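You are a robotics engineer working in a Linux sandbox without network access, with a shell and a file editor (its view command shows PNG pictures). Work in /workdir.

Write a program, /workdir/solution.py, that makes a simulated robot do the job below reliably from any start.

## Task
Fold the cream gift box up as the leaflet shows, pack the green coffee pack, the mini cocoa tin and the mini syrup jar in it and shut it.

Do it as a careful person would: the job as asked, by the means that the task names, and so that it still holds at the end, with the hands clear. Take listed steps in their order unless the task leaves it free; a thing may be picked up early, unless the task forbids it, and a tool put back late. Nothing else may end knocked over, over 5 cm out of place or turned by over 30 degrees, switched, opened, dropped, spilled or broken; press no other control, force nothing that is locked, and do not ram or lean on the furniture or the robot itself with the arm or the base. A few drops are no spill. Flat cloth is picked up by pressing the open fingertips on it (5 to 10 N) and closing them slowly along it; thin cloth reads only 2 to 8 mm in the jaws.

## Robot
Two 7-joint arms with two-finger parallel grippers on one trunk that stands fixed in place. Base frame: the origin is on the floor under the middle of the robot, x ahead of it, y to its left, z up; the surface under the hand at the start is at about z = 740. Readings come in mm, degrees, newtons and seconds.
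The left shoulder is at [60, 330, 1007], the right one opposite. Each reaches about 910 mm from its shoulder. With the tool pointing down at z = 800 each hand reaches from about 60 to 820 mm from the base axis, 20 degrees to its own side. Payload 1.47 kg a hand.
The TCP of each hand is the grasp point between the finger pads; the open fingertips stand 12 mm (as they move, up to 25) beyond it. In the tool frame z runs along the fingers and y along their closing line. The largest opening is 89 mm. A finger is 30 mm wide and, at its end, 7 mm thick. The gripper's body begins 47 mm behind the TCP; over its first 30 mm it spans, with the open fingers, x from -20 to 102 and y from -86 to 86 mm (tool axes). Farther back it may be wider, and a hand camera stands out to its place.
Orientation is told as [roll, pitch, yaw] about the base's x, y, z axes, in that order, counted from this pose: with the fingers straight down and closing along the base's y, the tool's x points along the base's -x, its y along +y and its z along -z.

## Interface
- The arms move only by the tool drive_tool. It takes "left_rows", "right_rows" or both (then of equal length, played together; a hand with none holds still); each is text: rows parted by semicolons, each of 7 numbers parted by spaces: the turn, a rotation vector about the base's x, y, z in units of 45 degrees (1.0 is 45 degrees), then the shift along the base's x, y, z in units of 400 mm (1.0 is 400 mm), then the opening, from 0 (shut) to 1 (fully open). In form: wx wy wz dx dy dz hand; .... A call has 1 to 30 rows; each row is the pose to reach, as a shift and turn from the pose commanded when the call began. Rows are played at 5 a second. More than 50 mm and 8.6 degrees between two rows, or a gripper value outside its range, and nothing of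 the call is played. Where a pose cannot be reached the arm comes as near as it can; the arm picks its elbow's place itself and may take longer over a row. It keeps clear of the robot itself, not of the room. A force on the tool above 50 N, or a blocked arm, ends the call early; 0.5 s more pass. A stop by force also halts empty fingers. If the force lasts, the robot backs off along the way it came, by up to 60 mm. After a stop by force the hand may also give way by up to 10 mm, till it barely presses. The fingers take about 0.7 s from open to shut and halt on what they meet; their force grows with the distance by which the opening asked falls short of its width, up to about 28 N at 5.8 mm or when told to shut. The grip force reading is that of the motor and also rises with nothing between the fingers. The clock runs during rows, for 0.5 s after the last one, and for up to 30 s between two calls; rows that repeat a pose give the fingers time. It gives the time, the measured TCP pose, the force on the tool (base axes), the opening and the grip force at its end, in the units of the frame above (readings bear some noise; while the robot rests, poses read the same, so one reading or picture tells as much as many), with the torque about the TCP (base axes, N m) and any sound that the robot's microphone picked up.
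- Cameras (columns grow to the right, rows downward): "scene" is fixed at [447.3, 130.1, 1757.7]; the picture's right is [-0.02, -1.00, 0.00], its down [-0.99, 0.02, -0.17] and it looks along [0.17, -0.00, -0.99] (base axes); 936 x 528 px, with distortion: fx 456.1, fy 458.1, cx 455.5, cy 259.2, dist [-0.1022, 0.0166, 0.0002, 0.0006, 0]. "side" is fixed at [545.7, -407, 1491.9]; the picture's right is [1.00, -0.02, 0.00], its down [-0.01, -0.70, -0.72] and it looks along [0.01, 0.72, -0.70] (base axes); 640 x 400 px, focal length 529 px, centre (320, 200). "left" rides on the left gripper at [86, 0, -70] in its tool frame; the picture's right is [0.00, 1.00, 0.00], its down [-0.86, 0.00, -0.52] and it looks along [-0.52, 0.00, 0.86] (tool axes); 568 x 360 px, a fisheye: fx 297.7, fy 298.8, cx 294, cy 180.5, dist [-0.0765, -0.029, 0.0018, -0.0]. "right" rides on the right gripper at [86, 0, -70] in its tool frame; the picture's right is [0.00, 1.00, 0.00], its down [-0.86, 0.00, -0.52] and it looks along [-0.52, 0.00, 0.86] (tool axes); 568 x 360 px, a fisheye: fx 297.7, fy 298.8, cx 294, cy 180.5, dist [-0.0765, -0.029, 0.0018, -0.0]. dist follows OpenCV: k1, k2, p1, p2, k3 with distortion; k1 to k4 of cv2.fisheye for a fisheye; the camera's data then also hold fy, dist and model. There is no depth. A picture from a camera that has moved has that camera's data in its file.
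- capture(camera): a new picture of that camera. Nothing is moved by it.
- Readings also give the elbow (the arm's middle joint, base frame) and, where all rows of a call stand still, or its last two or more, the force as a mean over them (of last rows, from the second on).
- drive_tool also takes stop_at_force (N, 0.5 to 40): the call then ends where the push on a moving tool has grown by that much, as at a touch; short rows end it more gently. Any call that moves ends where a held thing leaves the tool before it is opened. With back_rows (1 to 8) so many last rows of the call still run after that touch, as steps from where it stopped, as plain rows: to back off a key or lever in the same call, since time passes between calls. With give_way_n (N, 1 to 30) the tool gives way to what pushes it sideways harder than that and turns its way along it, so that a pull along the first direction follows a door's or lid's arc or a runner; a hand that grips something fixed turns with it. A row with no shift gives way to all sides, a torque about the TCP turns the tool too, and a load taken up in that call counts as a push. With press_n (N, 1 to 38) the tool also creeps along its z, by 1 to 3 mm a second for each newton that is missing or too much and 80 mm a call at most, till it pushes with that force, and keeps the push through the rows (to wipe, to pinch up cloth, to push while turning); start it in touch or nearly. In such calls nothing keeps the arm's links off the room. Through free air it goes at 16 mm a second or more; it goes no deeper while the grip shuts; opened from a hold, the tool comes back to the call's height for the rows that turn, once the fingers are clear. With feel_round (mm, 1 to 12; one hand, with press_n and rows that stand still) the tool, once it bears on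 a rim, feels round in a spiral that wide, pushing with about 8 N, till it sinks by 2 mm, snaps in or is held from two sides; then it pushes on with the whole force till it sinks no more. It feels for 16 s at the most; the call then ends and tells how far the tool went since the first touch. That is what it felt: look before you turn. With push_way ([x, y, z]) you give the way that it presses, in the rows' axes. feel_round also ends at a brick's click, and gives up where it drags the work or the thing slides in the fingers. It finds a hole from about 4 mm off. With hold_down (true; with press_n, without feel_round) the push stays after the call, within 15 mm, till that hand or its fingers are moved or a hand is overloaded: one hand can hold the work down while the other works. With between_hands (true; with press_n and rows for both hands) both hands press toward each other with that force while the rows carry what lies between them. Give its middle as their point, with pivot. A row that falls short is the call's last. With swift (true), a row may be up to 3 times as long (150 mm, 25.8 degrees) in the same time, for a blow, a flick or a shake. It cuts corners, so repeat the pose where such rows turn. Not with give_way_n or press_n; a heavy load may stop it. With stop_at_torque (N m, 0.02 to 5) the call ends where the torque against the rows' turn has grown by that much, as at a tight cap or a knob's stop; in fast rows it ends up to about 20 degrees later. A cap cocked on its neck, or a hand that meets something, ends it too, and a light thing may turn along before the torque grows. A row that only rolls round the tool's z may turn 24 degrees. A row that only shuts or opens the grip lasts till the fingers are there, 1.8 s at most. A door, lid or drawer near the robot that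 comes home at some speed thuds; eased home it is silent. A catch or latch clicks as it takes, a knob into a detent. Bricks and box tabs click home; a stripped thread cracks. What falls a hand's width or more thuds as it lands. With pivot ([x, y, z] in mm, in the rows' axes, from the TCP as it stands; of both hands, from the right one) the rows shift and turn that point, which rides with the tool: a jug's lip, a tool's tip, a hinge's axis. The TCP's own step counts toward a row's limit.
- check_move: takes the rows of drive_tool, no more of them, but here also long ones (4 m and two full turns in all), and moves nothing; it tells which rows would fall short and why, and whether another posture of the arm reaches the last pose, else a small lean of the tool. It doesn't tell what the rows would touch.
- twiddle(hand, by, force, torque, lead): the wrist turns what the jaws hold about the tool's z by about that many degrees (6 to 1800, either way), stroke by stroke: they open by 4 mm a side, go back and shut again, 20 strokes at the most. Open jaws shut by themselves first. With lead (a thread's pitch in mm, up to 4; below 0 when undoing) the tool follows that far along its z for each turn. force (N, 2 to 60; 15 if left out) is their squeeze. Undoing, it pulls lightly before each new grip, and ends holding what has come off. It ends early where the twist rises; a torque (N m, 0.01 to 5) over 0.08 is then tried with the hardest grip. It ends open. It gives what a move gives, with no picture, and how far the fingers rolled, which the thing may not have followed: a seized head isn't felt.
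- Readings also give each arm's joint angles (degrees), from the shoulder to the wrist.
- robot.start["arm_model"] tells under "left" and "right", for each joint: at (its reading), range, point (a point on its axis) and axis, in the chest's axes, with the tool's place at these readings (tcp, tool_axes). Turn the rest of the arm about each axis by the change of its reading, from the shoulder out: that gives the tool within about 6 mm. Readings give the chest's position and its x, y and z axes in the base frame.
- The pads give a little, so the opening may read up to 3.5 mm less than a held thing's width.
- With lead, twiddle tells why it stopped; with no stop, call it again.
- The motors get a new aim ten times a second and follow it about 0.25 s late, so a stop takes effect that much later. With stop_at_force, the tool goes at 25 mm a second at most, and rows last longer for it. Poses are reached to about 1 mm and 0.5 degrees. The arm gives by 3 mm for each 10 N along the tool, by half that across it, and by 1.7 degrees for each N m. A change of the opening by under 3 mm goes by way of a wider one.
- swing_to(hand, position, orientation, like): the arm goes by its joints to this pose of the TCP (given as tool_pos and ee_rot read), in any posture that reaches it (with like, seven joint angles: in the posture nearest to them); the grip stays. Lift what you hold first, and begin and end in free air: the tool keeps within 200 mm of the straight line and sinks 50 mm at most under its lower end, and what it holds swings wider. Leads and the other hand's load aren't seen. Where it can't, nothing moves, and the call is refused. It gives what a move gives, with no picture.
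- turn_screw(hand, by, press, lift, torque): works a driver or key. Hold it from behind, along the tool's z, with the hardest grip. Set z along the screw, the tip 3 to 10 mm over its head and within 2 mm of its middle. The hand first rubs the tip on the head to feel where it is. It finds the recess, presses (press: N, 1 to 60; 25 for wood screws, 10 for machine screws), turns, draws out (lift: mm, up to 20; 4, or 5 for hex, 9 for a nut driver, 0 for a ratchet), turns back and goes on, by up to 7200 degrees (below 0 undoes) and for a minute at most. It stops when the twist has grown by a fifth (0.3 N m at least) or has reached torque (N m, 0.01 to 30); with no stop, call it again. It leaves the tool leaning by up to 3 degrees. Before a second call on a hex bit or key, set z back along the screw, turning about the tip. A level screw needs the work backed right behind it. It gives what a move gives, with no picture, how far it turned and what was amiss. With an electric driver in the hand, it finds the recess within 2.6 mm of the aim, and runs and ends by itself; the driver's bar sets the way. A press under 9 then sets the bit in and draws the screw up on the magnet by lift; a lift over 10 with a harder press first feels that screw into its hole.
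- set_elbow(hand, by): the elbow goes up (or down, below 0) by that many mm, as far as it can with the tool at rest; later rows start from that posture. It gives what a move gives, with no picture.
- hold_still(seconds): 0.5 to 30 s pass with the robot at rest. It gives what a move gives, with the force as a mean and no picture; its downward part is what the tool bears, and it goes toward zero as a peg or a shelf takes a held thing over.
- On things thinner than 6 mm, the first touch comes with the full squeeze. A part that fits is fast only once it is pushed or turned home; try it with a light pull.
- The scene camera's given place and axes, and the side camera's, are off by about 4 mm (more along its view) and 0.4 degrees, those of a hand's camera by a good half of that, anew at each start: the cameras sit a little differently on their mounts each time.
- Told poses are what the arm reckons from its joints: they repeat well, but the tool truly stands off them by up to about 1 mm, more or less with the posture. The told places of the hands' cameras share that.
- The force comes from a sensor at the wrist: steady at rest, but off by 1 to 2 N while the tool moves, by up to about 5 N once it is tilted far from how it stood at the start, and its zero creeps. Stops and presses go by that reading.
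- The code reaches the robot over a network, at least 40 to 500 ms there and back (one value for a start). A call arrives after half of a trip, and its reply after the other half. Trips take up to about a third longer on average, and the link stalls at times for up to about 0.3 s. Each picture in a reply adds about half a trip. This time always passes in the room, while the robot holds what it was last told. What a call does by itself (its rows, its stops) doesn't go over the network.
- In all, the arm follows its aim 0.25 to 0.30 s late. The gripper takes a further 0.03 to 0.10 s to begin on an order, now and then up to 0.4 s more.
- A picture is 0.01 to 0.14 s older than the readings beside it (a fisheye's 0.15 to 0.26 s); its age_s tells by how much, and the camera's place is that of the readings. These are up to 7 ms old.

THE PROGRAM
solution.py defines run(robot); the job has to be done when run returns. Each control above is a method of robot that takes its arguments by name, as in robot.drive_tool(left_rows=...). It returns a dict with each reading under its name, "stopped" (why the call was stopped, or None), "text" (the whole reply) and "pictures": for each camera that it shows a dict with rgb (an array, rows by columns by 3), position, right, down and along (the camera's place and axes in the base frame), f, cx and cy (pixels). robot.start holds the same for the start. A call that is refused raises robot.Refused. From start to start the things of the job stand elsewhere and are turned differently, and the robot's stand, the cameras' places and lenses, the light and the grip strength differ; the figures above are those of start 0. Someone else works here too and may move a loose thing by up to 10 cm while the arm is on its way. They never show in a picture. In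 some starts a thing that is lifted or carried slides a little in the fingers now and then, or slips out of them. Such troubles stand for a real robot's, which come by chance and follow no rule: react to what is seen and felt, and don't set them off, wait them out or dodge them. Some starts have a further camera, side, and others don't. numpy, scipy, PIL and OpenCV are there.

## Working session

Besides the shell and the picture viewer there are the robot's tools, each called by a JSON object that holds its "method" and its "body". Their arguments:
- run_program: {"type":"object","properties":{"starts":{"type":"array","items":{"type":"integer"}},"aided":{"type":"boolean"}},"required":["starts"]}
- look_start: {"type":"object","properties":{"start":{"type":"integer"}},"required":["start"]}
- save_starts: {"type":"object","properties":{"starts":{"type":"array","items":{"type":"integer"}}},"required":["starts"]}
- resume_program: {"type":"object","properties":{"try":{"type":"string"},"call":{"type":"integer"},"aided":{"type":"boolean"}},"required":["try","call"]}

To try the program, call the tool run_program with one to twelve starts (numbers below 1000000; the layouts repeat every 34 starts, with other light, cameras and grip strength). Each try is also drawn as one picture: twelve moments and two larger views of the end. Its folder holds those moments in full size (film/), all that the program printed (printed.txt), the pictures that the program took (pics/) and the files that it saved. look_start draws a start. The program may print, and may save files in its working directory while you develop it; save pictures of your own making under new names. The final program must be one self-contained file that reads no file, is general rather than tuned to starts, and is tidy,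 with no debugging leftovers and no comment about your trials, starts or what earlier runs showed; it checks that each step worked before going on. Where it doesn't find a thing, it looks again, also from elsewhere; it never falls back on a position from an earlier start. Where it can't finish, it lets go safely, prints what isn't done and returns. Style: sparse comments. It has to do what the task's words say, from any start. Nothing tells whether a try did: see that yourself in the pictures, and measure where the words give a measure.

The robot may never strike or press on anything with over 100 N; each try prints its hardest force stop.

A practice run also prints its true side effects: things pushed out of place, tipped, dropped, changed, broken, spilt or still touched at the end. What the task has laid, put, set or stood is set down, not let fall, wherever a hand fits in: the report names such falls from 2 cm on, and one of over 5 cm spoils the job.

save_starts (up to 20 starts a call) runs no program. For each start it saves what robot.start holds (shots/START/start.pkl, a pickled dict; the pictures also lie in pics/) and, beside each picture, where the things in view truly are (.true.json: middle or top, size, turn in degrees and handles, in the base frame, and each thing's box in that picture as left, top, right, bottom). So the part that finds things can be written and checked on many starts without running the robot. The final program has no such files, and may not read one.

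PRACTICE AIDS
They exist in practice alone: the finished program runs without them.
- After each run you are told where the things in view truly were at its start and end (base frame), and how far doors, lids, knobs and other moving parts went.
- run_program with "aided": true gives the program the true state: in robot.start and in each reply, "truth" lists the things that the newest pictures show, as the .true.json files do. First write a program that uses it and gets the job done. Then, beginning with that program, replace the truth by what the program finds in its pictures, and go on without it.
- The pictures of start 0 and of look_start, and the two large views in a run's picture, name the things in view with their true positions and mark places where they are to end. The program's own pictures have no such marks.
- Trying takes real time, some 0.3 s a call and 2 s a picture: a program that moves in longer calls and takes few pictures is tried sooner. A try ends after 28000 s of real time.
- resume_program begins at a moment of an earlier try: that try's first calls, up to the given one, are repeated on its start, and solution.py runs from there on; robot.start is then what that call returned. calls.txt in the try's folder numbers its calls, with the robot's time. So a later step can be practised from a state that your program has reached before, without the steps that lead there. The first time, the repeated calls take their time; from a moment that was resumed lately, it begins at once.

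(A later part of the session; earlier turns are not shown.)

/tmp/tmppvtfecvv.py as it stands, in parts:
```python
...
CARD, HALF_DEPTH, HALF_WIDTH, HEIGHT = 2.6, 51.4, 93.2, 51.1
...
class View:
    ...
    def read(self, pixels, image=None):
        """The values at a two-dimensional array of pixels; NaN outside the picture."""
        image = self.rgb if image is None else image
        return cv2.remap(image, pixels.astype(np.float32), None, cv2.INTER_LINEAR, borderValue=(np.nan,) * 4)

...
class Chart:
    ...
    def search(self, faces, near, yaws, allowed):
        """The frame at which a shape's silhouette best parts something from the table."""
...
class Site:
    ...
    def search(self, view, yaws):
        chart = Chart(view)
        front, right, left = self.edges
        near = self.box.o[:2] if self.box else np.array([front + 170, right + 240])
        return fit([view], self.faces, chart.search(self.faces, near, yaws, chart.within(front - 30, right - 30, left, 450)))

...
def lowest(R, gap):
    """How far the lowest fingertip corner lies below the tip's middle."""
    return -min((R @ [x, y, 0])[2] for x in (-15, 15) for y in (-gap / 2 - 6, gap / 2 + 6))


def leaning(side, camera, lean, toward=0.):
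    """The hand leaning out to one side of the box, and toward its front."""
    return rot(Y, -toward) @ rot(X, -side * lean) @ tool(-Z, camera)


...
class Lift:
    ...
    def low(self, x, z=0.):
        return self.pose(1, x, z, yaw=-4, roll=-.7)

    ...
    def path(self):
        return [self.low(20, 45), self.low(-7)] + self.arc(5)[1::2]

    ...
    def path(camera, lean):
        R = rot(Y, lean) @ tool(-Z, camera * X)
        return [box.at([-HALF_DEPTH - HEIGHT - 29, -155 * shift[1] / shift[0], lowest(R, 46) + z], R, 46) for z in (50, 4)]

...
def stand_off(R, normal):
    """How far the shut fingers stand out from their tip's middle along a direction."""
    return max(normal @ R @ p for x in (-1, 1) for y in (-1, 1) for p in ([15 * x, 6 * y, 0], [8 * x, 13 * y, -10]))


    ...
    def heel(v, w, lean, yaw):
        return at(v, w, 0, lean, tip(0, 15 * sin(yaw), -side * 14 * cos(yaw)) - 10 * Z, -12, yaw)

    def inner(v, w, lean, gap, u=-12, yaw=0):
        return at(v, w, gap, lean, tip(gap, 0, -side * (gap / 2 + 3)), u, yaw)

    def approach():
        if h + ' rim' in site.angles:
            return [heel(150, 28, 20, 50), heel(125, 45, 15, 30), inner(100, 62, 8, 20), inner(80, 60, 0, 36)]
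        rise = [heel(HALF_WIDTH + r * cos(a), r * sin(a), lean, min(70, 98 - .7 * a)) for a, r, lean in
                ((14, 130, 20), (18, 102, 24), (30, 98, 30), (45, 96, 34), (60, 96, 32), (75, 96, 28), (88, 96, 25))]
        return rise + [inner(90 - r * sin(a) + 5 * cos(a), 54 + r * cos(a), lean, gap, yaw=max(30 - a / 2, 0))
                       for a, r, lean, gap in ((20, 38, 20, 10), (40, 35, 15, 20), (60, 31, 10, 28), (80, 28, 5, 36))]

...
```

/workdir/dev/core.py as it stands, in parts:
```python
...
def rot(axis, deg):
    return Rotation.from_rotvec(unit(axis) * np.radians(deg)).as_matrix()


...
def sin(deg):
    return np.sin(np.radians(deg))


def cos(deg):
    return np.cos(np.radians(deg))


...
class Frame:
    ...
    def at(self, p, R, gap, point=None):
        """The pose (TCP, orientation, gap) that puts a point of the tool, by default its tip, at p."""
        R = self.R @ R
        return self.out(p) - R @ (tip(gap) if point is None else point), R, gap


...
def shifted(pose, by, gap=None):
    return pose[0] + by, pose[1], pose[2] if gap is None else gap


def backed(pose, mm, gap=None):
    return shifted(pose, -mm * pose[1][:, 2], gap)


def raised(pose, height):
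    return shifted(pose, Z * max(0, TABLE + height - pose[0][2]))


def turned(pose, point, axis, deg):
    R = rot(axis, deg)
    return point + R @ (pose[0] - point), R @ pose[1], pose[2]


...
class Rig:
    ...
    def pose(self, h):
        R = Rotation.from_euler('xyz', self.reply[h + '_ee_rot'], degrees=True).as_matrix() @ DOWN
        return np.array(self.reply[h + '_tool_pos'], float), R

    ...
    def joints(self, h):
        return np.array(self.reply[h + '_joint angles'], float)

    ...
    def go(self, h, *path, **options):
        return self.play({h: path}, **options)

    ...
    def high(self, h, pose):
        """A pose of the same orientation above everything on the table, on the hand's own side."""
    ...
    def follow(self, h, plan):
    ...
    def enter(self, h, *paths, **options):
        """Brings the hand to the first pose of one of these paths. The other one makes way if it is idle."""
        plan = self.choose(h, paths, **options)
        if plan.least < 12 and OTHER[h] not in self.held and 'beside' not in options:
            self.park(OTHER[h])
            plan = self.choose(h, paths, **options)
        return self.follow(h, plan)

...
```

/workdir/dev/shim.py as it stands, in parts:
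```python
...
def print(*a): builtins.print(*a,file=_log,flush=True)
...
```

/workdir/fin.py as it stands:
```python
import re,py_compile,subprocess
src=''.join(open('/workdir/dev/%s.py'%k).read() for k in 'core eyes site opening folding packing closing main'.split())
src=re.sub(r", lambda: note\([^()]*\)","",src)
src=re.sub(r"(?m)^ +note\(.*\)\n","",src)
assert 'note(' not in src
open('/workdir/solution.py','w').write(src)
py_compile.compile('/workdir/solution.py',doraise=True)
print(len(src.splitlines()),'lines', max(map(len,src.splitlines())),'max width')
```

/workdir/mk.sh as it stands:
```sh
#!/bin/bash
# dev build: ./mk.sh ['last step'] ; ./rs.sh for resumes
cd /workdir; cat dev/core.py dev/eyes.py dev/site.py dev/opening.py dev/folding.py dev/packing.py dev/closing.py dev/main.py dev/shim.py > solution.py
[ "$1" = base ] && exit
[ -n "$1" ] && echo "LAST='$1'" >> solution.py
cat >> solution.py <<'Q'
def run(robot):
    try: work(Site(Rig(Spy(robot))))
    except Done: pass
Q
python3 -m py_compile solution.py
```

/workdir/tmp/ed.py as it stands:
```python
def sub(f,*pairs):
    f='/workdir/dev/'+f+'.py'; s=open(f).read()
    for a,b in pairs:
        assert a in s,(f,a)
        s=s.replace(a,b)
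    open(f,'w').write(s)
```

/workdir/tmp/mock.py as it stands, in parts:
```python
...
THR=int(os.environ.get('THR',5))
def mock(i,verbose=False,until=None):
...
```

```bash
cd /workdir; python3 - <<'Q'
import sys; sys.path.insert(0,'tmp')
from ed import sub
sub('core',("""        for way in ([raised(now, 180)], [raised(now, 270)], [raised(backed(now, 70), 220)], [raised(now, 180), self.high(h, now)],
                    [raised(now, 90), nearer, self.high(h, now)]):
""","""        for way in ([raised(now, 180)], [raised(now, 270)], [raised(backed(now, 70), 220)], [raised(now, 180), self.high(h, now)],
                    [raised(now, 90), nearer, self.high(h, now)],
                    *[[raised(now, 90), turned(raised(now, 180), now[0], Z, angle)] for angle in (-40, 40)]):
"""))
sub('opening',("""        return [box.at([-HALF_DEPTH - HEIGHT - 29, -155 * shift[1] / shift[0], lowest(R, 46) + z], R, 46) for z in (50, 4)]
""","""        start = box.at([-HALF_DEPTH - HEIGHT - 29, -155 * shift[1] / shift[0], lowest(R, 46) + 4], R, 46)
        return [shifted(start, box.R @ by) for by in (46 * Z, 0 * Z, shift + 14 * X, shift + 130 * Z)]
"""),
("rig.go(h, *rig.follow(h, plan).path, step=25)","rig.go(h, rig.follow(h, plan).path[1], step=25)"))
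Q
cat > tmp/mv.sh <<'Q'
#!/bin/bash
# tmp/mv.sh THR layout ['step'] : compact verbose mock
export OMP_NUM_THREADS=1; t=$1; shift; THR=$t python3 /workdir/tmp/mock.py v "$@" | sed -E 's/np.float64//g; s/(\.[0-9])[0-9]+/\1/g' | cut -c1-150 | awk '/^   \[/{n++; if(n>11||n%3!=1) next} /^LOW/{n=0} {print}'
Q
chmod +x tmp/mv.sh; OMP_NUM_THREADS=1 python3 tmp/mock.py 12 13 | cut -c1-250; tmp/mv.sh -1000 13;  tmp/mv.sh 12 13 'raise the front wall' | tail -22
```

```text
12 home [468.  20.] t507 cpu17 low {'raise the front wall': 5, 'shut the lid': 8} []
13 home [594.  99.] t47 cpu32 low {'raise the back wall': -24} ['FAIL raise the back wall: the left arm has no room for its next move']
== find the box  t0
plan 0 least 52 swing right t0
plan 1 least 28 swing left t8
plan 0 least 57 left t15
== raise the front wall  t20
plan 0 least 46 swing left t20
plan 0 least 32 right t27
level 0.9 left t34
lifted left t41
plan 0 least 32 right t43
== raise the back wall  t47
plan 2 least -24 swing left t47
13 home [594.  99.] t47 cpu31 low {'raise the back wall': -24} ['FAIL raise the back wall: the left arm has no room for its next move']
== raise the front wall  t20
plan 0 least 46 swing left t20
plan 0 least 32 right t27
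level 0.9 left t34
lifted left t41
plan 0 least 32 right t43
LOW left -24.3 1 3
 now [  9.  82.  -6.   6.  14. 105.  35.] ((26.6), 'lim4') ((26.6), 'lim4') up -500 reach @1/2
 first [ 330.  298. 1024.] other [  9. -42. -14. 142. -10.  80.  90.]
   [  6. -42.   0. 143.   0.  79.   7.] 17 wall3 @0/1 | 17 wall3 @0/1
   [ 62. -56. -36. 141. -30.  90.  40.] -166 wall4 @0/1 | -166 wall4 @0/1
   [-13. -43.  14. 143.  10.  80.  -4.] 84 wall3 @0/1 | 84 wall3 @0/1
   [-66. -68.  42. 139.  39. 100. -39.] 20 mast @0/1 | 20 mast @0/1
LOW left -24.3 1 3
 now [  9.  82.  -6.   6.  14. 105.  35.] ((26.6), 'lim4') ((26.6), 'lim4') up -500 reach @1/2
 first [ 330.  298. 1024.] other [  9. -42. -14. 142. -10.  80.  90.]
   [  6. -42.   0. 143.   0.  79.   7.] 17 wall3 @0/1 | 17 wall3 @0/1
   [ 62. -56. -36. 141. -30.  90.  40.] -166 wall4 @0/1 | -166 wall4 @0/1
   [-13. -43.  14. 143.  10.  80.  -4.] 84 wall3 @0/1 | 84 wall3 @0/1
   [-66. -68.  42. 139.  39. 100. -39.] 20 mast @0/1 | 20 mast @0/1
13 home [594.  99.] t47 cpu1 low {} []
```

```bash
cd /workdir; python3 - <<'Q'
import sys; sys.path.insert(0,'tmp')
from ed import sub
sub('core',("""        self.low, self.high = np.array(model['range']).T
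""","""        self.low, self.high = np.array(model['range']).T
        self.low[3] += 15  # The elbow is never quite straight.
"""))
sub('opening',("self.pose(-1, -15, 70, 15)]","self.pose(-1, 0, 75, 5)]"))
Q
OMP_NUM_THREADS=1 python3 tmp/mock.py 12 13 6 2 | cut -c1-250; tmp/mv.sh 12 13 'raise the back wall' | grep -v '^LOW right' | grep -A3 'LOW left\|^plan\|^==\|home' | grep -v '^   \[' | tail -40
```

```text
12 home [468.  20.] t517 cpu16 low {'raise the front wall': 5} []
13 home [474. -35.] t516 cpu12 low {} []
 6 home [415.  18.] t147 cpu10 low {'turn in the left ears': -7} ['FAIL turn in the left ears: the left arm has no room for its next move']
 2 home [478. -37.] t553 cpu17 low {} ['relay coffee pack']
== raise the back wall  t54
 now [  9. -42. -14. 142. -10.  80.  90.] ((116.3), 'lim4') ((116.3), 'lim4') up 116 lim4 @0/1
 first [664. 198. 831.] other [  6. -42.   0. 143.   0.  79.   7.]
 now [  9. -42. -14. 142. -10.  80.  90.] ((116.3), 'lim4') ((116.3), 'lim4') up 116 lim4 @0/1
--
plan 2 least 29 swing left t54
plan 0 least 44 swing left t80
plan 0 least 43 swing right t87
plan 0 least 39 left t100
plan 0 least 48 swing left t104
tipped right t116
pushed left t133
13 home [474. -35.] t140 cpu5 low {} []
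```

```bash
cd /workdir; python3 - <<'Q'
import sys; sys.path.insert(0,'tmp')
from ed import sub
sub('folding',("""        R = leaning(side, -side * Y, 45, np.interp(a, [60, 140], [0, 20]) * (end > 0))
""","""        toward = np.interp(a, [60, 140], [0, 20]) * (end > 0)
        R = leaning(side, rot(Z, .7 * side * toward) @ (-side * Y), 45, toward)
"""))
sub('opening',("[[170, v, 0] for v","[[145, v, 0] for v"))
Q
OMP_NUM_THREADS=1 python3 tmp/mock.py all 2>&1 | cut -c1-230 | tee tmp/mock_all.txt
```

```text
 0 home [467. -39.] t495 cpu9 low {} []
 1 home [478.  18.] t472 cpu9 low {} []
 2 home [478. -37.] t547 cpu16 low {} ['relay coffee pack']
 3 home [474.  15.] t490 cpu10 low {'shut the lid': 9} []
 4 home [465.  63.] t502 cpu11 low {} []
 5 home [448. -35.] t518 cpu11 low {} []
 6 home [435.  18.] t475 cpu15 low {'turn in the right ears': 2, 'shut the lid': -16} ['FAIL shut the lid: the left arm has no room for its next move']
 7 home [478.  13.] t505 cpu12 low {'shut the lid': 10} ['relay coffee pack', 'relay cocoa tin']
 8 home [475.  17.] t460 cpu7 low {'shut the lid': 9} []
 9 home [519.  18.] t468 cpu7 low {} []
10 home [472.  19.] t459 cpu7 low {'shut the lid': 9} []
11 home [463. -38.] t514 cpu11 low {'raise the back wall': 5} ['relay coffee pack']
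12 home [468.  20.] t512 cpu15 low {'raise the front wall': 5} []
13 home [474. -35.] t510 cpu11 low {} []
14 home [466.  53.] t499 cpu10 low {} []
15 home [476. -37.] t483 cpu8 low {} []
16 home [466.  67.] t487 cpu8 low {'lock the left wall': 11} []
17 home [475. -32.] t485 cpu8 low {} []
18 home [463. -36.] t497 cpu9 low {} []
19 home [476.  65.] t499 cpu11 low {'lock the left wall': 7} []
20 home [466.  86.] t481 cpu9 low {'turn in the right ears': 2, 'lock the left wall': 5} []
21 home [475.  11.] t489 cpu12 low {'shut the lid': 5} []
22 home [475. -42.] t498 cpu10 low {} []
23 home [465. -33.] t477 cpu8 low {'lock the right wall': 11} []
24 home [472. -33.] t475 cpu8 low {} []
25 home [475. -33.] t482 cpu8 low {} []
26 home [466. -40.] t483 cpu9 low {} []
27 home [467.  14.] t478 cpu8 low {} []
28 home [525.  13.] t476 cpu9 low {} ['relay coffee pack']
29 home [473.  62.] t472 cpu9 low {'lock the left wall': 9} []
30 home [474.  63.] t471 cpu8 low {'lock the left wall': 8} []
31 home [454.  -1.] t464 cpu12 low {'pack the cocoa tin': 6, 'shut the lid': -15} ['relay coffee pack', 'FAIL shut the lid: the left arm has no room for its next move']
32 home [471.  15.] t466 cpu12 low {'pack the cocoa tin': 7, 'shut the lid': 7} []
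33 home [466.  18.] t498 cpu10 low {} []
```

```bash
cd /workdir; tmp/mv.sh 12 6 'shut the lid' | tail -24;  tmp/mv.sh 12 21 'shut the lid' | tail -14; tmp/mv.sh 12 20 'turn in the right ears' | tail -14; tmp/mv.sh 12 20 'lock the left wall' | tail -14
```

```text
== shut the lid  t463
LOW right -94.0 0 2
 now [ 60. -66. -42. 139. -38.  98. 123.] ((126.3), 'lim4') ((126.3), 'lim4') up 126 lim4 @0/1
 first [508.  28. 985.] other [  39.  -17.    3.  124.    1.   73. -139.]
   [ 49.  26. -16.  80.  11.  81. 122.] 20 apart(9, 10) @0/1 | -94 apart(10, 15) @10/17
   [ 82.  47. -75.  77.  46.  95. 102.] -19 apart(6, 10) @0/1 | -94 apart(10, 15) @10/17
   [ 34.  25.   4.  80.   2.  81. 127.] 26 apart(9, 10) @0/1 | -94 apart(10, 15) @10/17
   [ -6.  40.  64.  79. -30.  87. 147.] 50 solid1 @0/1 | -94 apart(10, 15) @10/17
plan 0 least 39 left t463
plan 0 least 39 swing right t467
LOW left -15.8 0 1
 now [ 10. -42.  -3. 143.  -2.  79. -81.] ((54.5), 'wall3') ((54.5), 'wall3') up 55 wall3 @0/1
 first [540. 108. 834.] other [ 66.  30. -41.  79.  23.  84. 115.]
   [ -8.  37.  15.  89.  43.  90. -23.] 25 solid1 @0/1 | -16 leaflet @3/5
   [ 34.  45. -45.  86.  70. 113. -35.] 25 solid1 @0/1 | -16 leaflet @3/5
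   [-22.  41.  35.  90.  33.  85. -17.] 25 solid1 @0/1 | -16 leaflet @3/5
   [-47.  74.  80.  92. -11.  78.  13.] -83 wall4 @0/1 | -83 wall4 @0/5
plan 0 least -16 left t475
 6 home [435.  18.] t475 cpu15 low {'turn in the right ears': 2, 'shut the lid': -16} ['FAIL shut the lid: the left arm has no room for its next move'
lid right t472
lid right t473
lid right t474
LOW right 5.4 0 3
 now [125.  17. -73. 139. -11.  22. 155.] ((26.4), 'sing') ((26.4), 'sing') up 5 sing @0/2
 first [ 330. -380. 1024.] other [-10.  54.  21.  77.  36.  85. -22.]
   [-13. -41.   2. 142.   1.  79.  78.] 116 lim4 @0/1 | 116 lim4 @0/1
   [ 43. -54. -36. 141. -28.  88. 111.] 121 lim4 @0/1 | 121 lim4 @0/1
   [-33. -43.  16. 142.  11.  80.  67.] 116 lim4 @0/1 | 116 lim4 @0/1
   [-85. -69.  43. 138.  40. 101.  32.] 67 mast @0/1 | 67 mast @0/1
plan 0 least 5 swing right t479
plan 0 least 60 left t486
lid angle 88 [100. 100. 100. 100. 100. 100. 100. 100.]  t489
21 home [475.  11.] t489 cpu12 low {'shut the lid': 5} []
== turn in the right ears  t135
LOW left 2 0 1
 now [  16.   -0.  -28.  140.   42.   57. -130.] ((62.9), 'sing') ((46.1), 'solid0') up 64 sing @0/2
 first [414. 157. 850.] other [ 59.  24. -14. 121.  10.  36. 128.]
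   [ 27. -13.  -4. 140.   7.  51. 109.] 14 apart(12, 10) @0/1 | -212 lim7 @8/12
   [ 82. -24. -56. 139. -17.  52. 128.] 14 apart(12, 10) @0/1 | -21 sing @5/12
   [  7. -13.  15. 139.  13.  52. 104.] 14 apart(12, 10) @0/1 | -190 lim7 @8/12
   [-46. -30.  63. 137.  39.  62.  84.] 14 apart(12, 10) @0/1 | -5 sing @7/12
plan 0 least 2 left t135
plan 0 least 23 right t145
rear right t155
front right t161
risen right t172
20 home [466.  86.] t177 cpu3 low {'turn in the right ears': 2} []
LOW left 4.8 0 1
 now [-93.  18. 116. 144. -14.  42. 124.] ((35.8), 'sing') ((35.8), 'sing') up 47 apart(12, 10) @1/2
 first [453. 324. 779.] other [  65.   26.  -24.  124.   10.   26. -145.]
   [ -12.  -14.    3.  142.   29.   51. -138.] 107 sing @0/1 | -11 lim7 @11/21
   [  43.  -23.  -50.  144.    5.   46. -120.] 61 sing @0/1 | -9 sing @2/21
   [ -31.  -15.   22.  142.   34.   53. -143.] 82 sing @0/1 | -18 lim7 @11/21
   [ -83.  -38.   65.  139.   59.   74. -161.] 43 lim7 @0/1 | -86 lim7 @13/21
plan 0 least 5 swing left t191
down left t207
squeezed left t210
drawn left t213
let go left t216
rim at 57.0 left t218
20 home [466.  86.] t219 cpu4 low {'turn in the right ears': 2, 'lock the left wall': 5} []
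```

```bash
cd /workdir; python3 - <<'Q'
import sys; sys.path.insert(0,'tmp')
from ed import sub
sub('folding',("""    def approach():
        if h + ' rim' in site.angles:
            return [heel(150, 28, 20, 50), heel(125, 45, 15, 30), inner(100, 62, 8, 20), inner(80, 60, 0, 36)]
        rise = [heel(HALF_WIDTH + r * cos(a), r * sin(a), lean, min(70, 98 - .7 * a)) for a, r, lean in
""","""    def approach(yaw):
        if h + ' rim' in site.angles:
            return [heel(150, 28, 20, yaw), heel(125, 45, 15, .6 * yaw), inner(100, 62, 8, 20), inner(80, 60, 0, 36)]
        rise = [heel(HALF_WIDTH + r * cos(a), r * sin(a), lean, yaw * min(1, 1.4 - a / 100)) for a, r, lean in
"""),
("lean, gap, yaw=max(30 - a / 2, 0))","lean, gap, yaw=yaw * max(60 - a, 0) / 140)"),
("rig.enter(h, approach() + down, later=","rig.enter(h, *[approach(yaw) + down for yaw in (70, 0, 90)], later="))
sub('closing',("""    R = rot(Z, -25) @ leaning(1, X, 60, -15)
    stop = box.at([HALF_DEPTH + 33 * cos(back) + 1.6 + stand_off(R, -X), 22, 33], R, 0)
    way = [shifted(stop, box.R @ by) for by in ([25, 50, 50], [12, 0, 0], [0, 0, 0])]
    rig.enter('left', way, beside=plan)
""","""    way = rig.enter('left', *[backstop(box, back, yaw) for yaw in (-25, -10)], beside=plan).path
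"""),
("""def gauge_lid(site):""","""def backstop(box, back, yaw):
    \"\"\"The way of the shut left hand to the back wall.\"\"\"
    R = rot(Z, yaw) @ leaning(1, X, 60, -15)
    stop = box.at([HALF_DEPTH + 33 * cos(back) + 1.6 + stand_off(R, -X), 22, 33], R, 0)
    return [shifted(stop, box.R @ by) for by in ([25, 50, 50], [12, 0, 0], [0, 0, 0])]


def gauge_lid(site):"""))
Q
OMP_NUM_THREADS=1 python3 tmp/mock.py 6 31 20 19 16 29 30 21 2>&1 | cut -c1-230
```

```text
 6 home [435.  18.] t475 cpu16 low {'turn in the right ears': 2, 'shut the lid': -3} ['FAIL shut the lid: the left arm has no room for its next move']
31 home [454.  -1.] t464 cpu12 low {'pack the cocoa tin': 6, 'shut the lid': -1} ['relay coffee pack', 'FAIL shut the lid: the left arm has no room for its next move']
20 home [466.  86.] t483 cpu10 low {'turn in the right ears': 2} []
19 home [476.  65.] t502 cpu12 low {} []
16 home [466.  67.] t490 cpu9 low {} []
29 home [473.  62.] t480 cpu9 low {} []
30 home [474.  63.] t480 cpu9 low {} []
21 home [475.  11.] t490 cpu12 low {'shut the lid': 5} []
```

```bash
cd /workdir; python3 - <<'Q'
import sys; sys.path.insert(0,'tmp')
from ed import sub
sub('opening',("[[145, v, 0] for v","[[170, v, 0] for v"))
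sub('closing',("for yaw in (-25, -10)]","for yaw in (-25, -10, 0)]"))
Q
OMP_NUM_THREADS=1 python3 tmp/mock.py 6 31 2>&1 | cut -c1-230; ./mk.sh
```

```text
 6 home [415.  18.] t493 cpu14 low {'turn in the right ears': 9} []
31 home [434.  -1.] t504 cpu13 low {'pack the cocoa tin': 6} ['relay coffee pack']
```

{"method": "run_program", "body": {"starts": [6,12,13,22], "aided": true}}

```text
start 6: the program ran to its end; ended at 758 s after 432 calls; force stops 0; side effects: none; picture: runs/064_start6/film.png
truly, at the start (base frame, mm): cream gift box middle [467.0, 122.0, 741.0], turned 93.0 degrees; green coffee pack middle [413.0, 376.0, 756.0], turned -87.0 degrees; cream gift box inside top [463.0, 121.0, 743.0], turned 93.0 degrees; mini cocoa tin middle [433.0, 497.0, 758.0], turned 89.0 degrees; mini syrup jar middle [545.0, 472.0, 760.0], turned 110.0 degrees; cream gift box left outer wall middle [474.0, 3.0, 741.0], turned to -0.0 degrees (shut 90.0, open 0.0); cream gift box left wall top middle [475.0, -26.0, 741.0], turned to -0.0 degrees (shut 90.0, open 0.0); cream gift box left back ear middle [398.0, 5.0, 741.0], turned to 0.0 degrees (shut 90.0, open 0.0); cream gift box left front ear middle [549.0, 14.0, 741.0], turned to -0.0 degrees (shut 90.0, open 0.0); cream gift box back wall middle [390.0, 117.0, 741.0], turned to -0.0 degrees (shut 90.0, open 0.0); cream gift box left inner wall middle [477.0, -54.0, 741.0], turned to 0.0 degrees (shut 90.0, open 0.0); cream gift box front wall middle [544.0, 126.0, 741.0], turned to 0.0 degrees (shut 90.0, open 0.0); cream gift box left lid wing middle [320.0, 13.0, 741.0], turned to 0.0 degrees (shut 90.0, open 0.0); cream gift box lid middle [315.0, 113.0, 741.0], turned to -0.0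 degrees (shut 90.0, open 0.0); cream gift box right lid wing middle [308.0, 213.0, 741.0], turned to 0.0 degrees (shut 90.0, open 0.0); cream gift box right outer wall middle [460.0, 240.0, 741.0], turned to -0.0 degrees (shut 90.0, open 0.0)
truly, at the end (base frame, mm): cream gift box middle [409.0, 11.0, 741.0], turned -90.0 degrees; green coffee pack middle [413.0, 57.0, 759.0], turned -90.0 degrees; cream gift box inside top [413.0, 11.0, 743.0], turned -90.0 degrees; mini cocoa tin middle [433.0, 1.0, 761.0], turned 35.0 degrees; mini syrup jar middle [397.0, -37.0, 763.0], turned 52.0 degrees; cream gift box left wall top middle [408.0, 101.0, 793.0], turned to 89.8 degrees (shut 90.0, open 0.0); cream gift box left front ear middle [376.0, 101.0, 768.0], turned to 89.4 degrees (shut 90.0, open 0.0); cream gift box left outer wall middle [408.0, 105.0, 767.0], turned to 89.4 degrees (shut 90.0, open 0.0); cream gift box left lid wing middle [408.0, 93.0, 774.0], turned to 89.8 degrees (shut 90.0, open 0.0); cream gift box left inner wall middle [408.0, 97.0, 768.0], turned to 89.4 degrees (shut 90.0, open 0.0); cream gift box left back ear middle [437.0, 101.0, 765.0], turned to 89.4 degrees (shut 90.0, open 0.0); cream gift box lid middle [409.0, 11.0, 792.0], turned to 89.3 degrees (shut 90.0, open 0.0); cream gift box tuck flap middle [360.0, 11.0, 769.0], turned to 89.7 degrees (shut 90.0, open 0.0); cream gift box right wall top middle [409.0, -79.0, 792.0], turned to 91.6 degrees (shut 90.0, open 0.0); cream gift box front wall middle [355.0, 11.0, 767.0], turned to 83.8 degrees (shut 90.0, open 0.0); cream gift box right front ear middle [377.0, -79.0, 768.0], turned to 89.4 degrees (shut 90.0, open 0.0)
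truly, parts that move: cream gift box left outer wall turns from 90 (shut) to 0 (open) degrees: -0 at the start, -0 to 90.5 on the way, 89.4 at the end; cream gift box left wall top turns from 90 (shut) to 0 (open) degrees: -0 at the start, -0 to 97.4 on the way, 89.8 at the end; cream gift box left back ear turns from 90 (shut) to 0 (open) degrees: 0 at the start, -5.7 to 151.7 on the way, 89.4 at the end; cream gift box left front ear turns from 90 (shut) to 0 (open) degrees: -0 at the start, -0 to 158.2 on the way, 89.4 at the end; cream gift box back wall turns from 90 (shut) to 0 (open) degrees: -0 at the start, -0 to 140.1 on the way, 91.5 at the end; cream gift box left inner wall turns from 90 (shut) to 0 (open) degrees: 0 at the start, 0 to 109.9 on the way, 89.4 at the end; cream gift box front wall turns from 90 (shut) to 0 (open) degrees: 0 at the start, 0 to 92.6 on the way, 83.8 at the end; cream gift box left lid wing turns from 90 (shut) to 0 (open) degrees: 0 at the start, 0 to 172 on the way, 89.8 at the end

start 12: the program ran to its end; ended at 769 s after 402 calls; force stops 0; side effects: none; picture: runs/064_start12/film.png
truly, at the start (base frame, mm): cream gift box middle [653.0, 137.0, 741.0], turned 75.0 degrees; green coffee pack middle [706.0, 441.0, 756.0], turned -105.0 degrees; cream gift box inside top [649.0, 138.0, 743.0], turned 75.0 degrees; mini cocoa tin middle [465.0, 423.0, 758.0], turned -19.0 degrees; mini syrup jar middle [430.0, 334.0, 760.0], turned -180.0 degrees; cream gift box left lid wing middle [479.0, 81.0, 741.0], turned to 0.0 degrees (shut 90.0, open 0.0); cream gift box left back ear middle [551.0, 49.0, 741.0], turned to 0.0 degrees (shut 90.0, open 0.0); cream gift box left inner wall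 middle [607.0, -32.0, 741.0], turned to 0.0 degrees (shut 90.0, open 0.0); cream gift box left wall top middle [614.0, -5.0, 741.0], turned to -0.0 degrees (shut 90.0, open 0.0); cream gift box left outer wall middle [622.0, 23.0, 741.0], turned to -0.0 degrees (shut 90.0, open 0.0); cream gift box lid middle [506.0, 178.0, 741.0], turned to -0.0 degrees (shut 90.0, open 0.0); cream gift box tuck flap middle [437.0, 197.0, 741.0], turned to -0.0 degrees (shut 90.0, open 0.0); cream gift box back wall middle [579.0, 158.0, 741.0], turned to -0.0 degrees (shut 90.0, open 0.0); cream gift box right lid wing middle [532.0, 275.0, 741.0], turned to 0.0 degrees (shut 90.0, open 0.0); cream gift box left front ear middle [697.0, 9.0, 741.0], turned to -0.0 degrees (shut 90.0, open 0.0); cream gift box right back ear middle [610.0, 266.0, 741.0], turned to 0.0 degrees (shut 90.0, open 0.0)
truly, at the end (base frame, mm): cream gift box middle [463.0, 24.0, 741.0], turned -90.0 degrees; green coffee pack middle [468.0, 71.0, 759.0], turned -89.0 degrees; cream gift box inside top [467.0, 24.0, 743.0], turned -90.0 degrees; mini cocoa tin middle [485.0, 16.0, 761.0], turned -78.0 degrees; mini syrup jar middle [450.0, -24.0, 763.0], turned 150.0 degrees; cream gift box left wall top middle [463.0, 114.0, 793.0], turned to 83.9 degrees (shut 90.0, open 0.0); cream gift box left front ear middle [430.0, 114.0, 768.0], turned to 89.4 degrees (shut 90.0, open 0.0); cream gift box left outer wall middle [463.0, 118.0, 767.0], turned to 89.5 degrees (shut 90.0, open 0.0); cream gift box left lid wing middle [462.0, 106.0, 774.0], turned to 89.7 degrees (shut 90.0, open 0.0); cream gift box left inner wall middle [463.0, 111.0, 769.0], turned to 95.2 degrees (shut 90.0, open 0.0); cream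 gift box left back ear middle [491.0, 114.0, 765.0], turned to 89.4 degrees (shut 90.0, open 0.0); cream gift box lid middle [463.0, 24.0, 792.0], turned to 89.1 degrees (shut 90.0, open 0.0); cream gift box tuck flap middle [414.0, 24.0, 769.0], turned to 89.7 degrees (shut 90.0, open 0.0); cream gift box front wall middle [408.0, 24.0, 767.0], turned to 83.0 degrees (shut 90.0, open 0.0); cream gift box right wall top middle [463.0, -66.0, 793.0], turned to 87.1 degrees (shut 90.0, open 0.0); cream gift box right front ear middle [431.0, -66.0, 768.0], turned to 89.5 degrees (shut 90.0, open 0.0)
truly, parts that move: cream gift box left lid wing turns from 90 (shut) to 0 (open) degrees: 0 at the start, 0 to 172 on the way, 89.7 at the end; cream gift box left back ear turns from 90 (shut) to 0 (open) degrees: 0 at the start, -5.8 to 152 on the way, 89.4 at the end; cream gift box left inner wall turns from 90 (shut) to 0 (open) degrees: 0 at the start, 0 to 109.6 on the way, 95.2 at the end; cream gift box left wall top turns from 90 (shut) to 0 (open) degrees: -0 at the start, -0 to 94.2 on the way, 83.9 at the end; cream gift box left outer wall turns from 90 (shut) to 0 (open) degrees: -0 at the start, -0 to 90.4 on the way, 89.5 at the end; cream gift box lid turns from 90 (shut) to 0 (open) degrees: -0 at the start, -0 to 89.1 on the way, 89.1 at the end; cream gift box tuck flap turns from 90 (shut) to 0 (open) degrees: -0 at the start, -4.1 to 106.4 on the way, 89.7 at the end; cream gift box back wall turns from 90 (shut) to 0 (open) degrees: -0 at the start, -0 to 140.3 on the way, 91.5 at the end

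start 13: the program ran to its end; ended at 648 s after 410 calls; force stops 0; side effects: none; picture: runs/064_start13/film.png
truly, at the start (base frame, mm): cream gift box middle [594.0, 99.0, 741.0], turned 115.0 degrees; green coffee pack middle [654.0, 330.0, 756.0], turned -50.0 degrees; cream gift box inside top [590.0, 97.0, 743.0], turned 115.0 degrees; mini cocoa tin middle [713.0, 419.0, 758.0], turned -176.0 degrees; mini syrup jar middle [550.0, 344.0, 760.0], turned -11.0 degrees; cream gift box lid middle [456.0, 34.0, 741.0], turned to -0.0 degrees (shut 90.0, open 0.0); cream gift box left lid wing middle [497.0, -57.0, 741.0], turned to 0.0 degrees (shut 90.0, open 0.0); cream gift box tuck flap middle [390.0, 4.0, 741.0], turned to -0.0 degrees (shut 90.0, open 0.0); cream gift box back wall middle [524.0, 66.0, 741.0], turned to -0.0 degrees (shut 90.0, open 0.0); cream gift box left back ear middle [573.0, -35.0, 741.0], turned to 0.0 degrees (shut 90.0, open 0.0); cream gift box right lid wing middle [412.0, 125.0, 741.0], turned to 0.0 degrees (shut 90.0, open 0.0); cream gift box right back ear middle [478.0, 169.0, 741.0], turned to 0.0 degrees (shut 90.0, open 0.0); cream gift box left outer wall middle [644.0, -9.0, 741.0], turned to -0.0 degrees (shut 90.0, open 0.0); cream gift box left wall top middle [656.0, -35.0, 741.0], turned to -0.0 degrees (shut 90.0, open 0.0); cream gift box right inner wall middle [519.0, 258.0, 741.0], turned to 0.0 degrees (shut 90.0, open 0.0); cream gift box left inner wall middle [668.0, -60.0, 741.0], turned to -0.0 degrees (shut 90.0, open 0.0)
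truly, at the end (base frame, mm): cream gift box middle [469.0, -35.0, 741.0], turned -89.0 degrees; green coffee pack middle [473.0, 17.0, 759.0], turned -88.0 degrees; cream gift box inside top [473.0, -35.0, 743.0], turned -89.0 degrees; mini cocoa tin middle [493.0, -43.0, 761.0], turned 125.0 degrees; mini syrup jar middle [460.0, -83.0, 763.0], turned -39.0 degrees; cream gift box left wall top middle [467.0, 55.0, 793.0], turned to 89.1 degrees (shut 90.0, open 0.0); cream gift box left front ear middle [435.0, 55.0, 768.0], turned to 89.4 degrees (shut 90.0, open 0.0); cream gift box right wall top middle [471.0, -125.0, 793.0], turned to 90.4 degrees (shut 90.0, open 0.0); cream gift box left outer wall middle [467.0, 59.0, 767.0], turned to 89.4 degrees (shut 90.0, open 0.0); cream gift box right front ear middle [439.0, -126.0, 768.0], turned to 89.4 degrees (shut 90.0, open 0.0); cream gift box left lid wing middle [467.0, 48.0, 774.0], turned to 88.6 degrees (shut 90.0, open 0.0); cream gift box left inner wall middle [467.0, 52.0, 768.0], turned to 90.1 degrees (shut 90.0, open 0.0); cream gift box right outer wall middle [471.0, -128.0, 767.0], turned to 89.4 degrees (shut 90.0, open 0.0); cream gift box right lid wing middle [470.0, -117.0, 774.0], turned to 89.1 degrees (shut 90.0, open 0.0); cream gift box left back ear middle [496.0, 56.0, 765.0], turned to 89.4 degrees (shut 90.0, open 0.0); cream gift box right inner wall middle [471.0, -121.0, 768.0], turned to 88.7 degrees (shut 90.0, open 0.0)
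truly, parts that move: cream gift box lid turns from 90 (shut) to 0 (open) degrees: -0 at the start, -0 to 88.7 on the way, 88.7 at the end; cream gift box left lid wing turns from 90 (shut) to 0 (open) degrees: 0 at the start, 0 to 172 on the way, 88.6 at the end; cream gift box tuck flap turns from 90 (shut) to 0 (open) degrees: -0 at the start, -5.2 to 109.7 on the way, 90.2 at the end; cream gift box back wall turns from 90 (shut) to 0 (open) degrees: -0 at the start, -0 to 139.6 on the way, 91.5 at the end; cream gift box left back ear turns from 90 (shut) to 0 (open) degrees: 0 at the start, -4.9 to 150.9 on the way, 89.4 at the end; cream gift box right lid wing turns from 90 (shut) to 0 (open) degrees: 0 at the start, -1.3 to 172 on the way, 89.1 at the end; cream gift box right back ear turns from 90 (shut) to 0 (open) degrees: 0 at the start, -0.9 to 149.9 on the way, 89.4 at the end; cream gift box left outer wall turns from 90 (shut) to 0 (open) degrees: -0 at the start, -0 to 90.5 on the way, 89.4 at the end

start 22: the program ran to its end; ended at 676 s after 392 calls; force stops 0; side effects: none; picture: runs/064_start22/film.png
truly, at the start (base frame, mm): cream gift box middle [419.0, 63.0, 741.0], turned -89.0 degrees; green coffee pack middle [573.0, 323.0, 756.0], turned 172.0 degrees; cream gift box inside top [423.0, 63.0, 743.0], turned -89.0 degrees; mini cocoa tin middle [405.0, 369.0, 758.0], turned 152.0 degrees; mini syrup jar middle [489.0, 377.0, 760.0], turned -24.0 degrees; cream gift box back wall middle [496.0, 64.0, 741.0], turned to -0.0 degrees (shut 90.0, open 0.0); cream gift box right back ear middle [496.0, -48.0, 741.0], turned to 0.0 degrees (shut 90.0, open 0.0); cream gift box right outer wall middle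 [421.0, -56.0, 741.0], turned to -0.0 degrees (shut 90.0, open 0.0); cream gift box lid middle [571.0, 66.0, 741.0], turned to -0.0 degrees (shut 90.0, open 0.0); cream gift box right wall top middle [421.0, -85.0, 741.0], turned to -0.0 degrees (shut 90.0, open 0.0); cream gift box front wall middle [342.0, 62.0, 741.0], turned to 0.0 degrees (shut 90.0, open 0.0); cream gift box right lid wing middle [574.0, -35.0, 741.0], turned to 0.0 degrees (shut 90.0, open 0.0); cream gift box right front ear middle [345.0, -50.0, 741.0], turned to -0.0 degrees (shut 90.0, open 0.0); cream gift box right inner wall middle [422.0, -113.0, 741.0], turned to 0.0 degrees (shut 90.0, open 0.0); cream gift box left back ear middle [493.0, 176.0, 741.0], turned to 0.0 degrees (shut 90.0, open 0.0); cream gift box left outer wall middle [417.0, 182.0, 741.0], turned to -0.0 degrees (shut 90.0, open 0.0)
truly, at the end (base frame, mm): cream gift box middle [455.0, -35.0, 741.0], turned -89.0 degrees; green coffee pack middle [458.0, 19.0, 759.0], turned 95.0 degrees; cream gift box inside top [459.0, -35.0, 743.0], turned -89.0 degrees; mini cocoa tin middle [477.0, -44.0, 761.0], turned 124.0 degrees; mini syrup jar middle [441.0, -84.0, 763.0], turned -53.0 degrees; cream gift box left wall top middle [454.0, 56.0, 792.0], turned to 90.7 degrees (shut 90.0, open 0.0); cream gift box left front ear middle [422.0, 55.0, 768.0], turned to 89.4 degrees (shut 90.0, open 0.0); cream gift box right wall top middle [457.0, -125.0, 792.0], turned to 92.2 degrees (shut 90.0, open 0.0); cream gift box left outer wall middle [454.0, 59.0, 767.0], turned to 89.4 degrees (shut 90.0, open 0.0); cream gift box right front ear middle [425.0, -125.0, 768.0], turned to 89.4 degrees (shut 90.0, open 0.0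); cream gift box left lid wing middle [453.0, 48.0, 774.0], turned to 89.2 degrees (shut 90.0, open 0.0); cream gift box left inner wall middle [454.0, 52.0, 768.0], turned to 88.5 degrees (shut 90.0, open 0.0); cream gift box right outer wall middle [457.0, -128.0, 767.0], turned to 89.4 degrees (shut 90.0, open 0.0); cream gift box right lid wing middle [456.0, -117.0, 774.0], turned to 89.3 degrees (shut 90.0, open 0.0); cream gift box left back ear middle [482.0, 56.0, 765.0], turned to 89.4 degrees (shut 90.0, open 0.0); cream gift box right inner wall middle [457.0, -121.0, 768.0], turned to 87.0 degrees (shut 90.0, open 0.0)
truly, parts that move: cream gift box back wall turns from 90 (shut) to 0 (open) degrees: -0 at the start, -0 to 139.8 on the way, 91.5 at the end; cream gift box right back ear turns from 90 (shut) to 0 (open) degrees: 0 at the start, -0.7 to 149.4 on the way, 89.4 at the end; cream gift box right outer wall turns from 90 (shut) to 0 (open) degrees: -0 at the start, -0 to 90.5 on the way, 89.4 at the end; cream gift box lid turns from 90 (shut) to 0 (open) degrees: -0 at the start, -0.1 to 89.2 on the way, 89.2 at the end; cream gift box right wall top turns from 90 (shut) to 0 (open) degrees: -0 at the start, -0 to 94.5 on the way, 92.2 at the end; cream gift box front wall turns from 90 (shut) to 0 (open) degrees: 0 at the start, 0 to 92.1 on the way, 84 at the end; cream gift box right lid wing turns from 90 (shut) to 0 (open) degrees: 0 at the start, -1.3 to 172 on the way, 89.3 at the end; cream gift box right front ear turns from 90 (shut) to 0 (open) degrees: -0 at the start, -0 to 158.6 on the way, 89.4 at the end
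```

```bash
cd /workdir
cat > tmp/rep.py <<'Q'
import sys,glob,re,json,numpy as np
for d in sorted(glob.glob('/workdir/runs/%s*'%sys.argv[1])):
    L=open(d+'/log.txt').read().split('\n'); print('#',d.split('/')[-1]); step=''; o=[]
    for l in L:
        c=re.search(r' c(\d+) ',l); c=c and c.group(1)
        if l.startswith('=='): step=l[3:].split(' c')[0] if False else re.sub(r' c\d+.*','',l[3:]); continue
        if l.startswith(('Trouble','While','Not done','The box')): o.append('\n  '+l[:190]+'\n ')
        elif l.startswith('   !') and 'click' not in l: o.append('\n  '+l[3:200]+'\n ')
        elif l.startswith('resync'): o.append('%s@%s'%(l[:13],c))
        elif l.startswith('plan') and int(l.split()[3])<10: o.append('low%s[%s]@%s'%(l.split()[3],step,c))
        elif l.startswith('gauge'):
            m=re.match(r'gauge (.*) (\d+) \((\d+)/(\d+)\)',l); k={'front':'F','back':'B','left wall':'Lo','right wall':'Ro','left wing':'Lw','right wing':'Rw'}[m.group(1)]
            t=re.search(r' %s[=~](-?\d+)'%k,l); o.append('%s%s/%s'%(k,m.group(2),t and t.group(1)))
        elif l.startswith('locate'):
            m=re.match(r'locate \[ *(\S+) +(\S+) *\] (\S+) share (\S+)/(\S+) .*box\[(-?\d+), (-?\d+), \d+\] (-?\d+)',l)
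            if m:
                v=list(map(float,m.groups())); e=np.hypot(v[0]-v[5],v[1]-v[6])
                if e>3.5 or abs((v[2]-v[7]+180)%360-180)>2 or max(v[3:5])<.35: o.append('loc(e%.0f,%.0fdeg,s%.2f)@%s'%(e,(v[2]-v[7]+180)%360-180,max(v[3:5]),c))
        elif l.startswith(('down at','edge at','lid angle')): o.append(re.sub(r' [LR]? ?c\d+.*','',l)[:44])
    print(' ',' '.join(o))
    J=[json.loads(k) for k in open(d+'/joints.txt').read().split('\n') if k]
    big=[(j[0],h,round(np.linalg.norm(j[5+6*k]))) for j in J for k,h in enumerate('LR') if np.linalg.norm(j[5+6*k])>33]
    print('  forces>33:',big[:1],max(big,key=lambda b:b[2]) if big else '',len(big))
Q
python3 tmp/rep.py 064
```

```text
# 064_start12
  low7[raise the front wall]@10 edge at 5.0 F57/56 F57/56 F52/50 B68/68 Lo41/36 Ro36/38 B96/63 F92/91 loc(e2,-0deg,s0.30)@213 down at -2.0 loc(e1,-0deg,s0.21)@285 down at 4.0 loc(e1,-0deg,s0.27)@309 down at -2.0 Rw90/90 Lw90/90 low9[shut the lid]@394 lid angle 88 [98.6 98.6 91.1 84.6 82.3 80.   
  The box is folded, packed and shut.
 
  forces>33: []  0
# 064_start13
  edge at 5.0 F57/57 F56/57 F54/56 B66/66 Lo38/35 Ro36/36 B87/62 loc(e2,0deg,s0.29)@181 F90/91 loc(e1,0deg,s0.28)@210 loc(e1,0deg,s0.33)@218 down at -2.0 loc(e1,0deg,s0.29)@281 down at 4.0 down at -2.0 Rw89/89 Lw92/89 lid angle 88 [66.2 65.1 63.4 60.4 57.8 52.   
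  The box is folded, packed and shut.
 
  forces>33: []  0
# 064_start22
  edge at 6.5 F56/55 F56/55 F52/52 B67/68 Lo41/36 loc(e2,-1deg,s0.34)@142 Ro36/37 B87/62 loc(e2,-0deg,s0.33)@177 F93/91 loc(e1,-0deg,s0.34)@203 down at -2.0 down at 4.0 down at -2.0 Rw90/89 Lw92/89 lid angle 88 [98.  98.  92.8 85.  84.2 81.1  
  The box is folded, packed and shut.
 
  forces>33: []  0
# 064_start6
  loc(e5,0deg,s0.37)@20 loc(e4,0deg,s0.36)@30 edge at 5.0 loc(e4,0deg,s0.60)@52 F57/57 loc(e4,0deg,s0.59)@56 F58/57 loc(e4,-0deg,s0.35)@73 F48/49 loc(e4,0deg,s0.42)@88 B64/65 loc(e3,-0deg,s0.24)@116 Lo39/38 Ro36/35 B87/61 F95/91 loc(e2,0deg,s0.18)@201 loc(e2,0deg,s0.28)@209 
  ! call 213 stopped in row 11 (right hand): the held thing left the tool; the commanded pose is now th {}
  resync -0.5 R@213 resync 4.6 L @232 down at -2.0 down at -2.0 
  Trouble in the step "pack the cocoa tin": the cocoa tin is not in the fingers: they read 0.0 mm
  loc(e3,0deg,s0.25)@308 down at 4.0 loc(e3,0deg,s0.24)@332 down at -2.0 Rw90/90 loc(e4,0deg,s0.98)@383 Lw92/90 
  ! call 413 stopped in row 2 (right hand): the held thing left the tool; the commanded pose is now the {}
  resync 17.9 R@413 loc(e4,0deg,s0.82)@429 lid angle 88 [100.  100.   91.6  90.5  86.6  
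  The box is folded, packed and shut.
 
  forces>33: []  0
```

```bash
cd /workdir && ls && python3 fin.py && wc solution.py
```

```text
__pycache__
dev
dev_ctx4
fin.py
last.sh
lg.sh
mk.sh
mon.sh
pics
rs.sh
runs
shots
solution.py
start0
tmp
1670 lines 136 max width
 1670 10317 77503 solution.py
```

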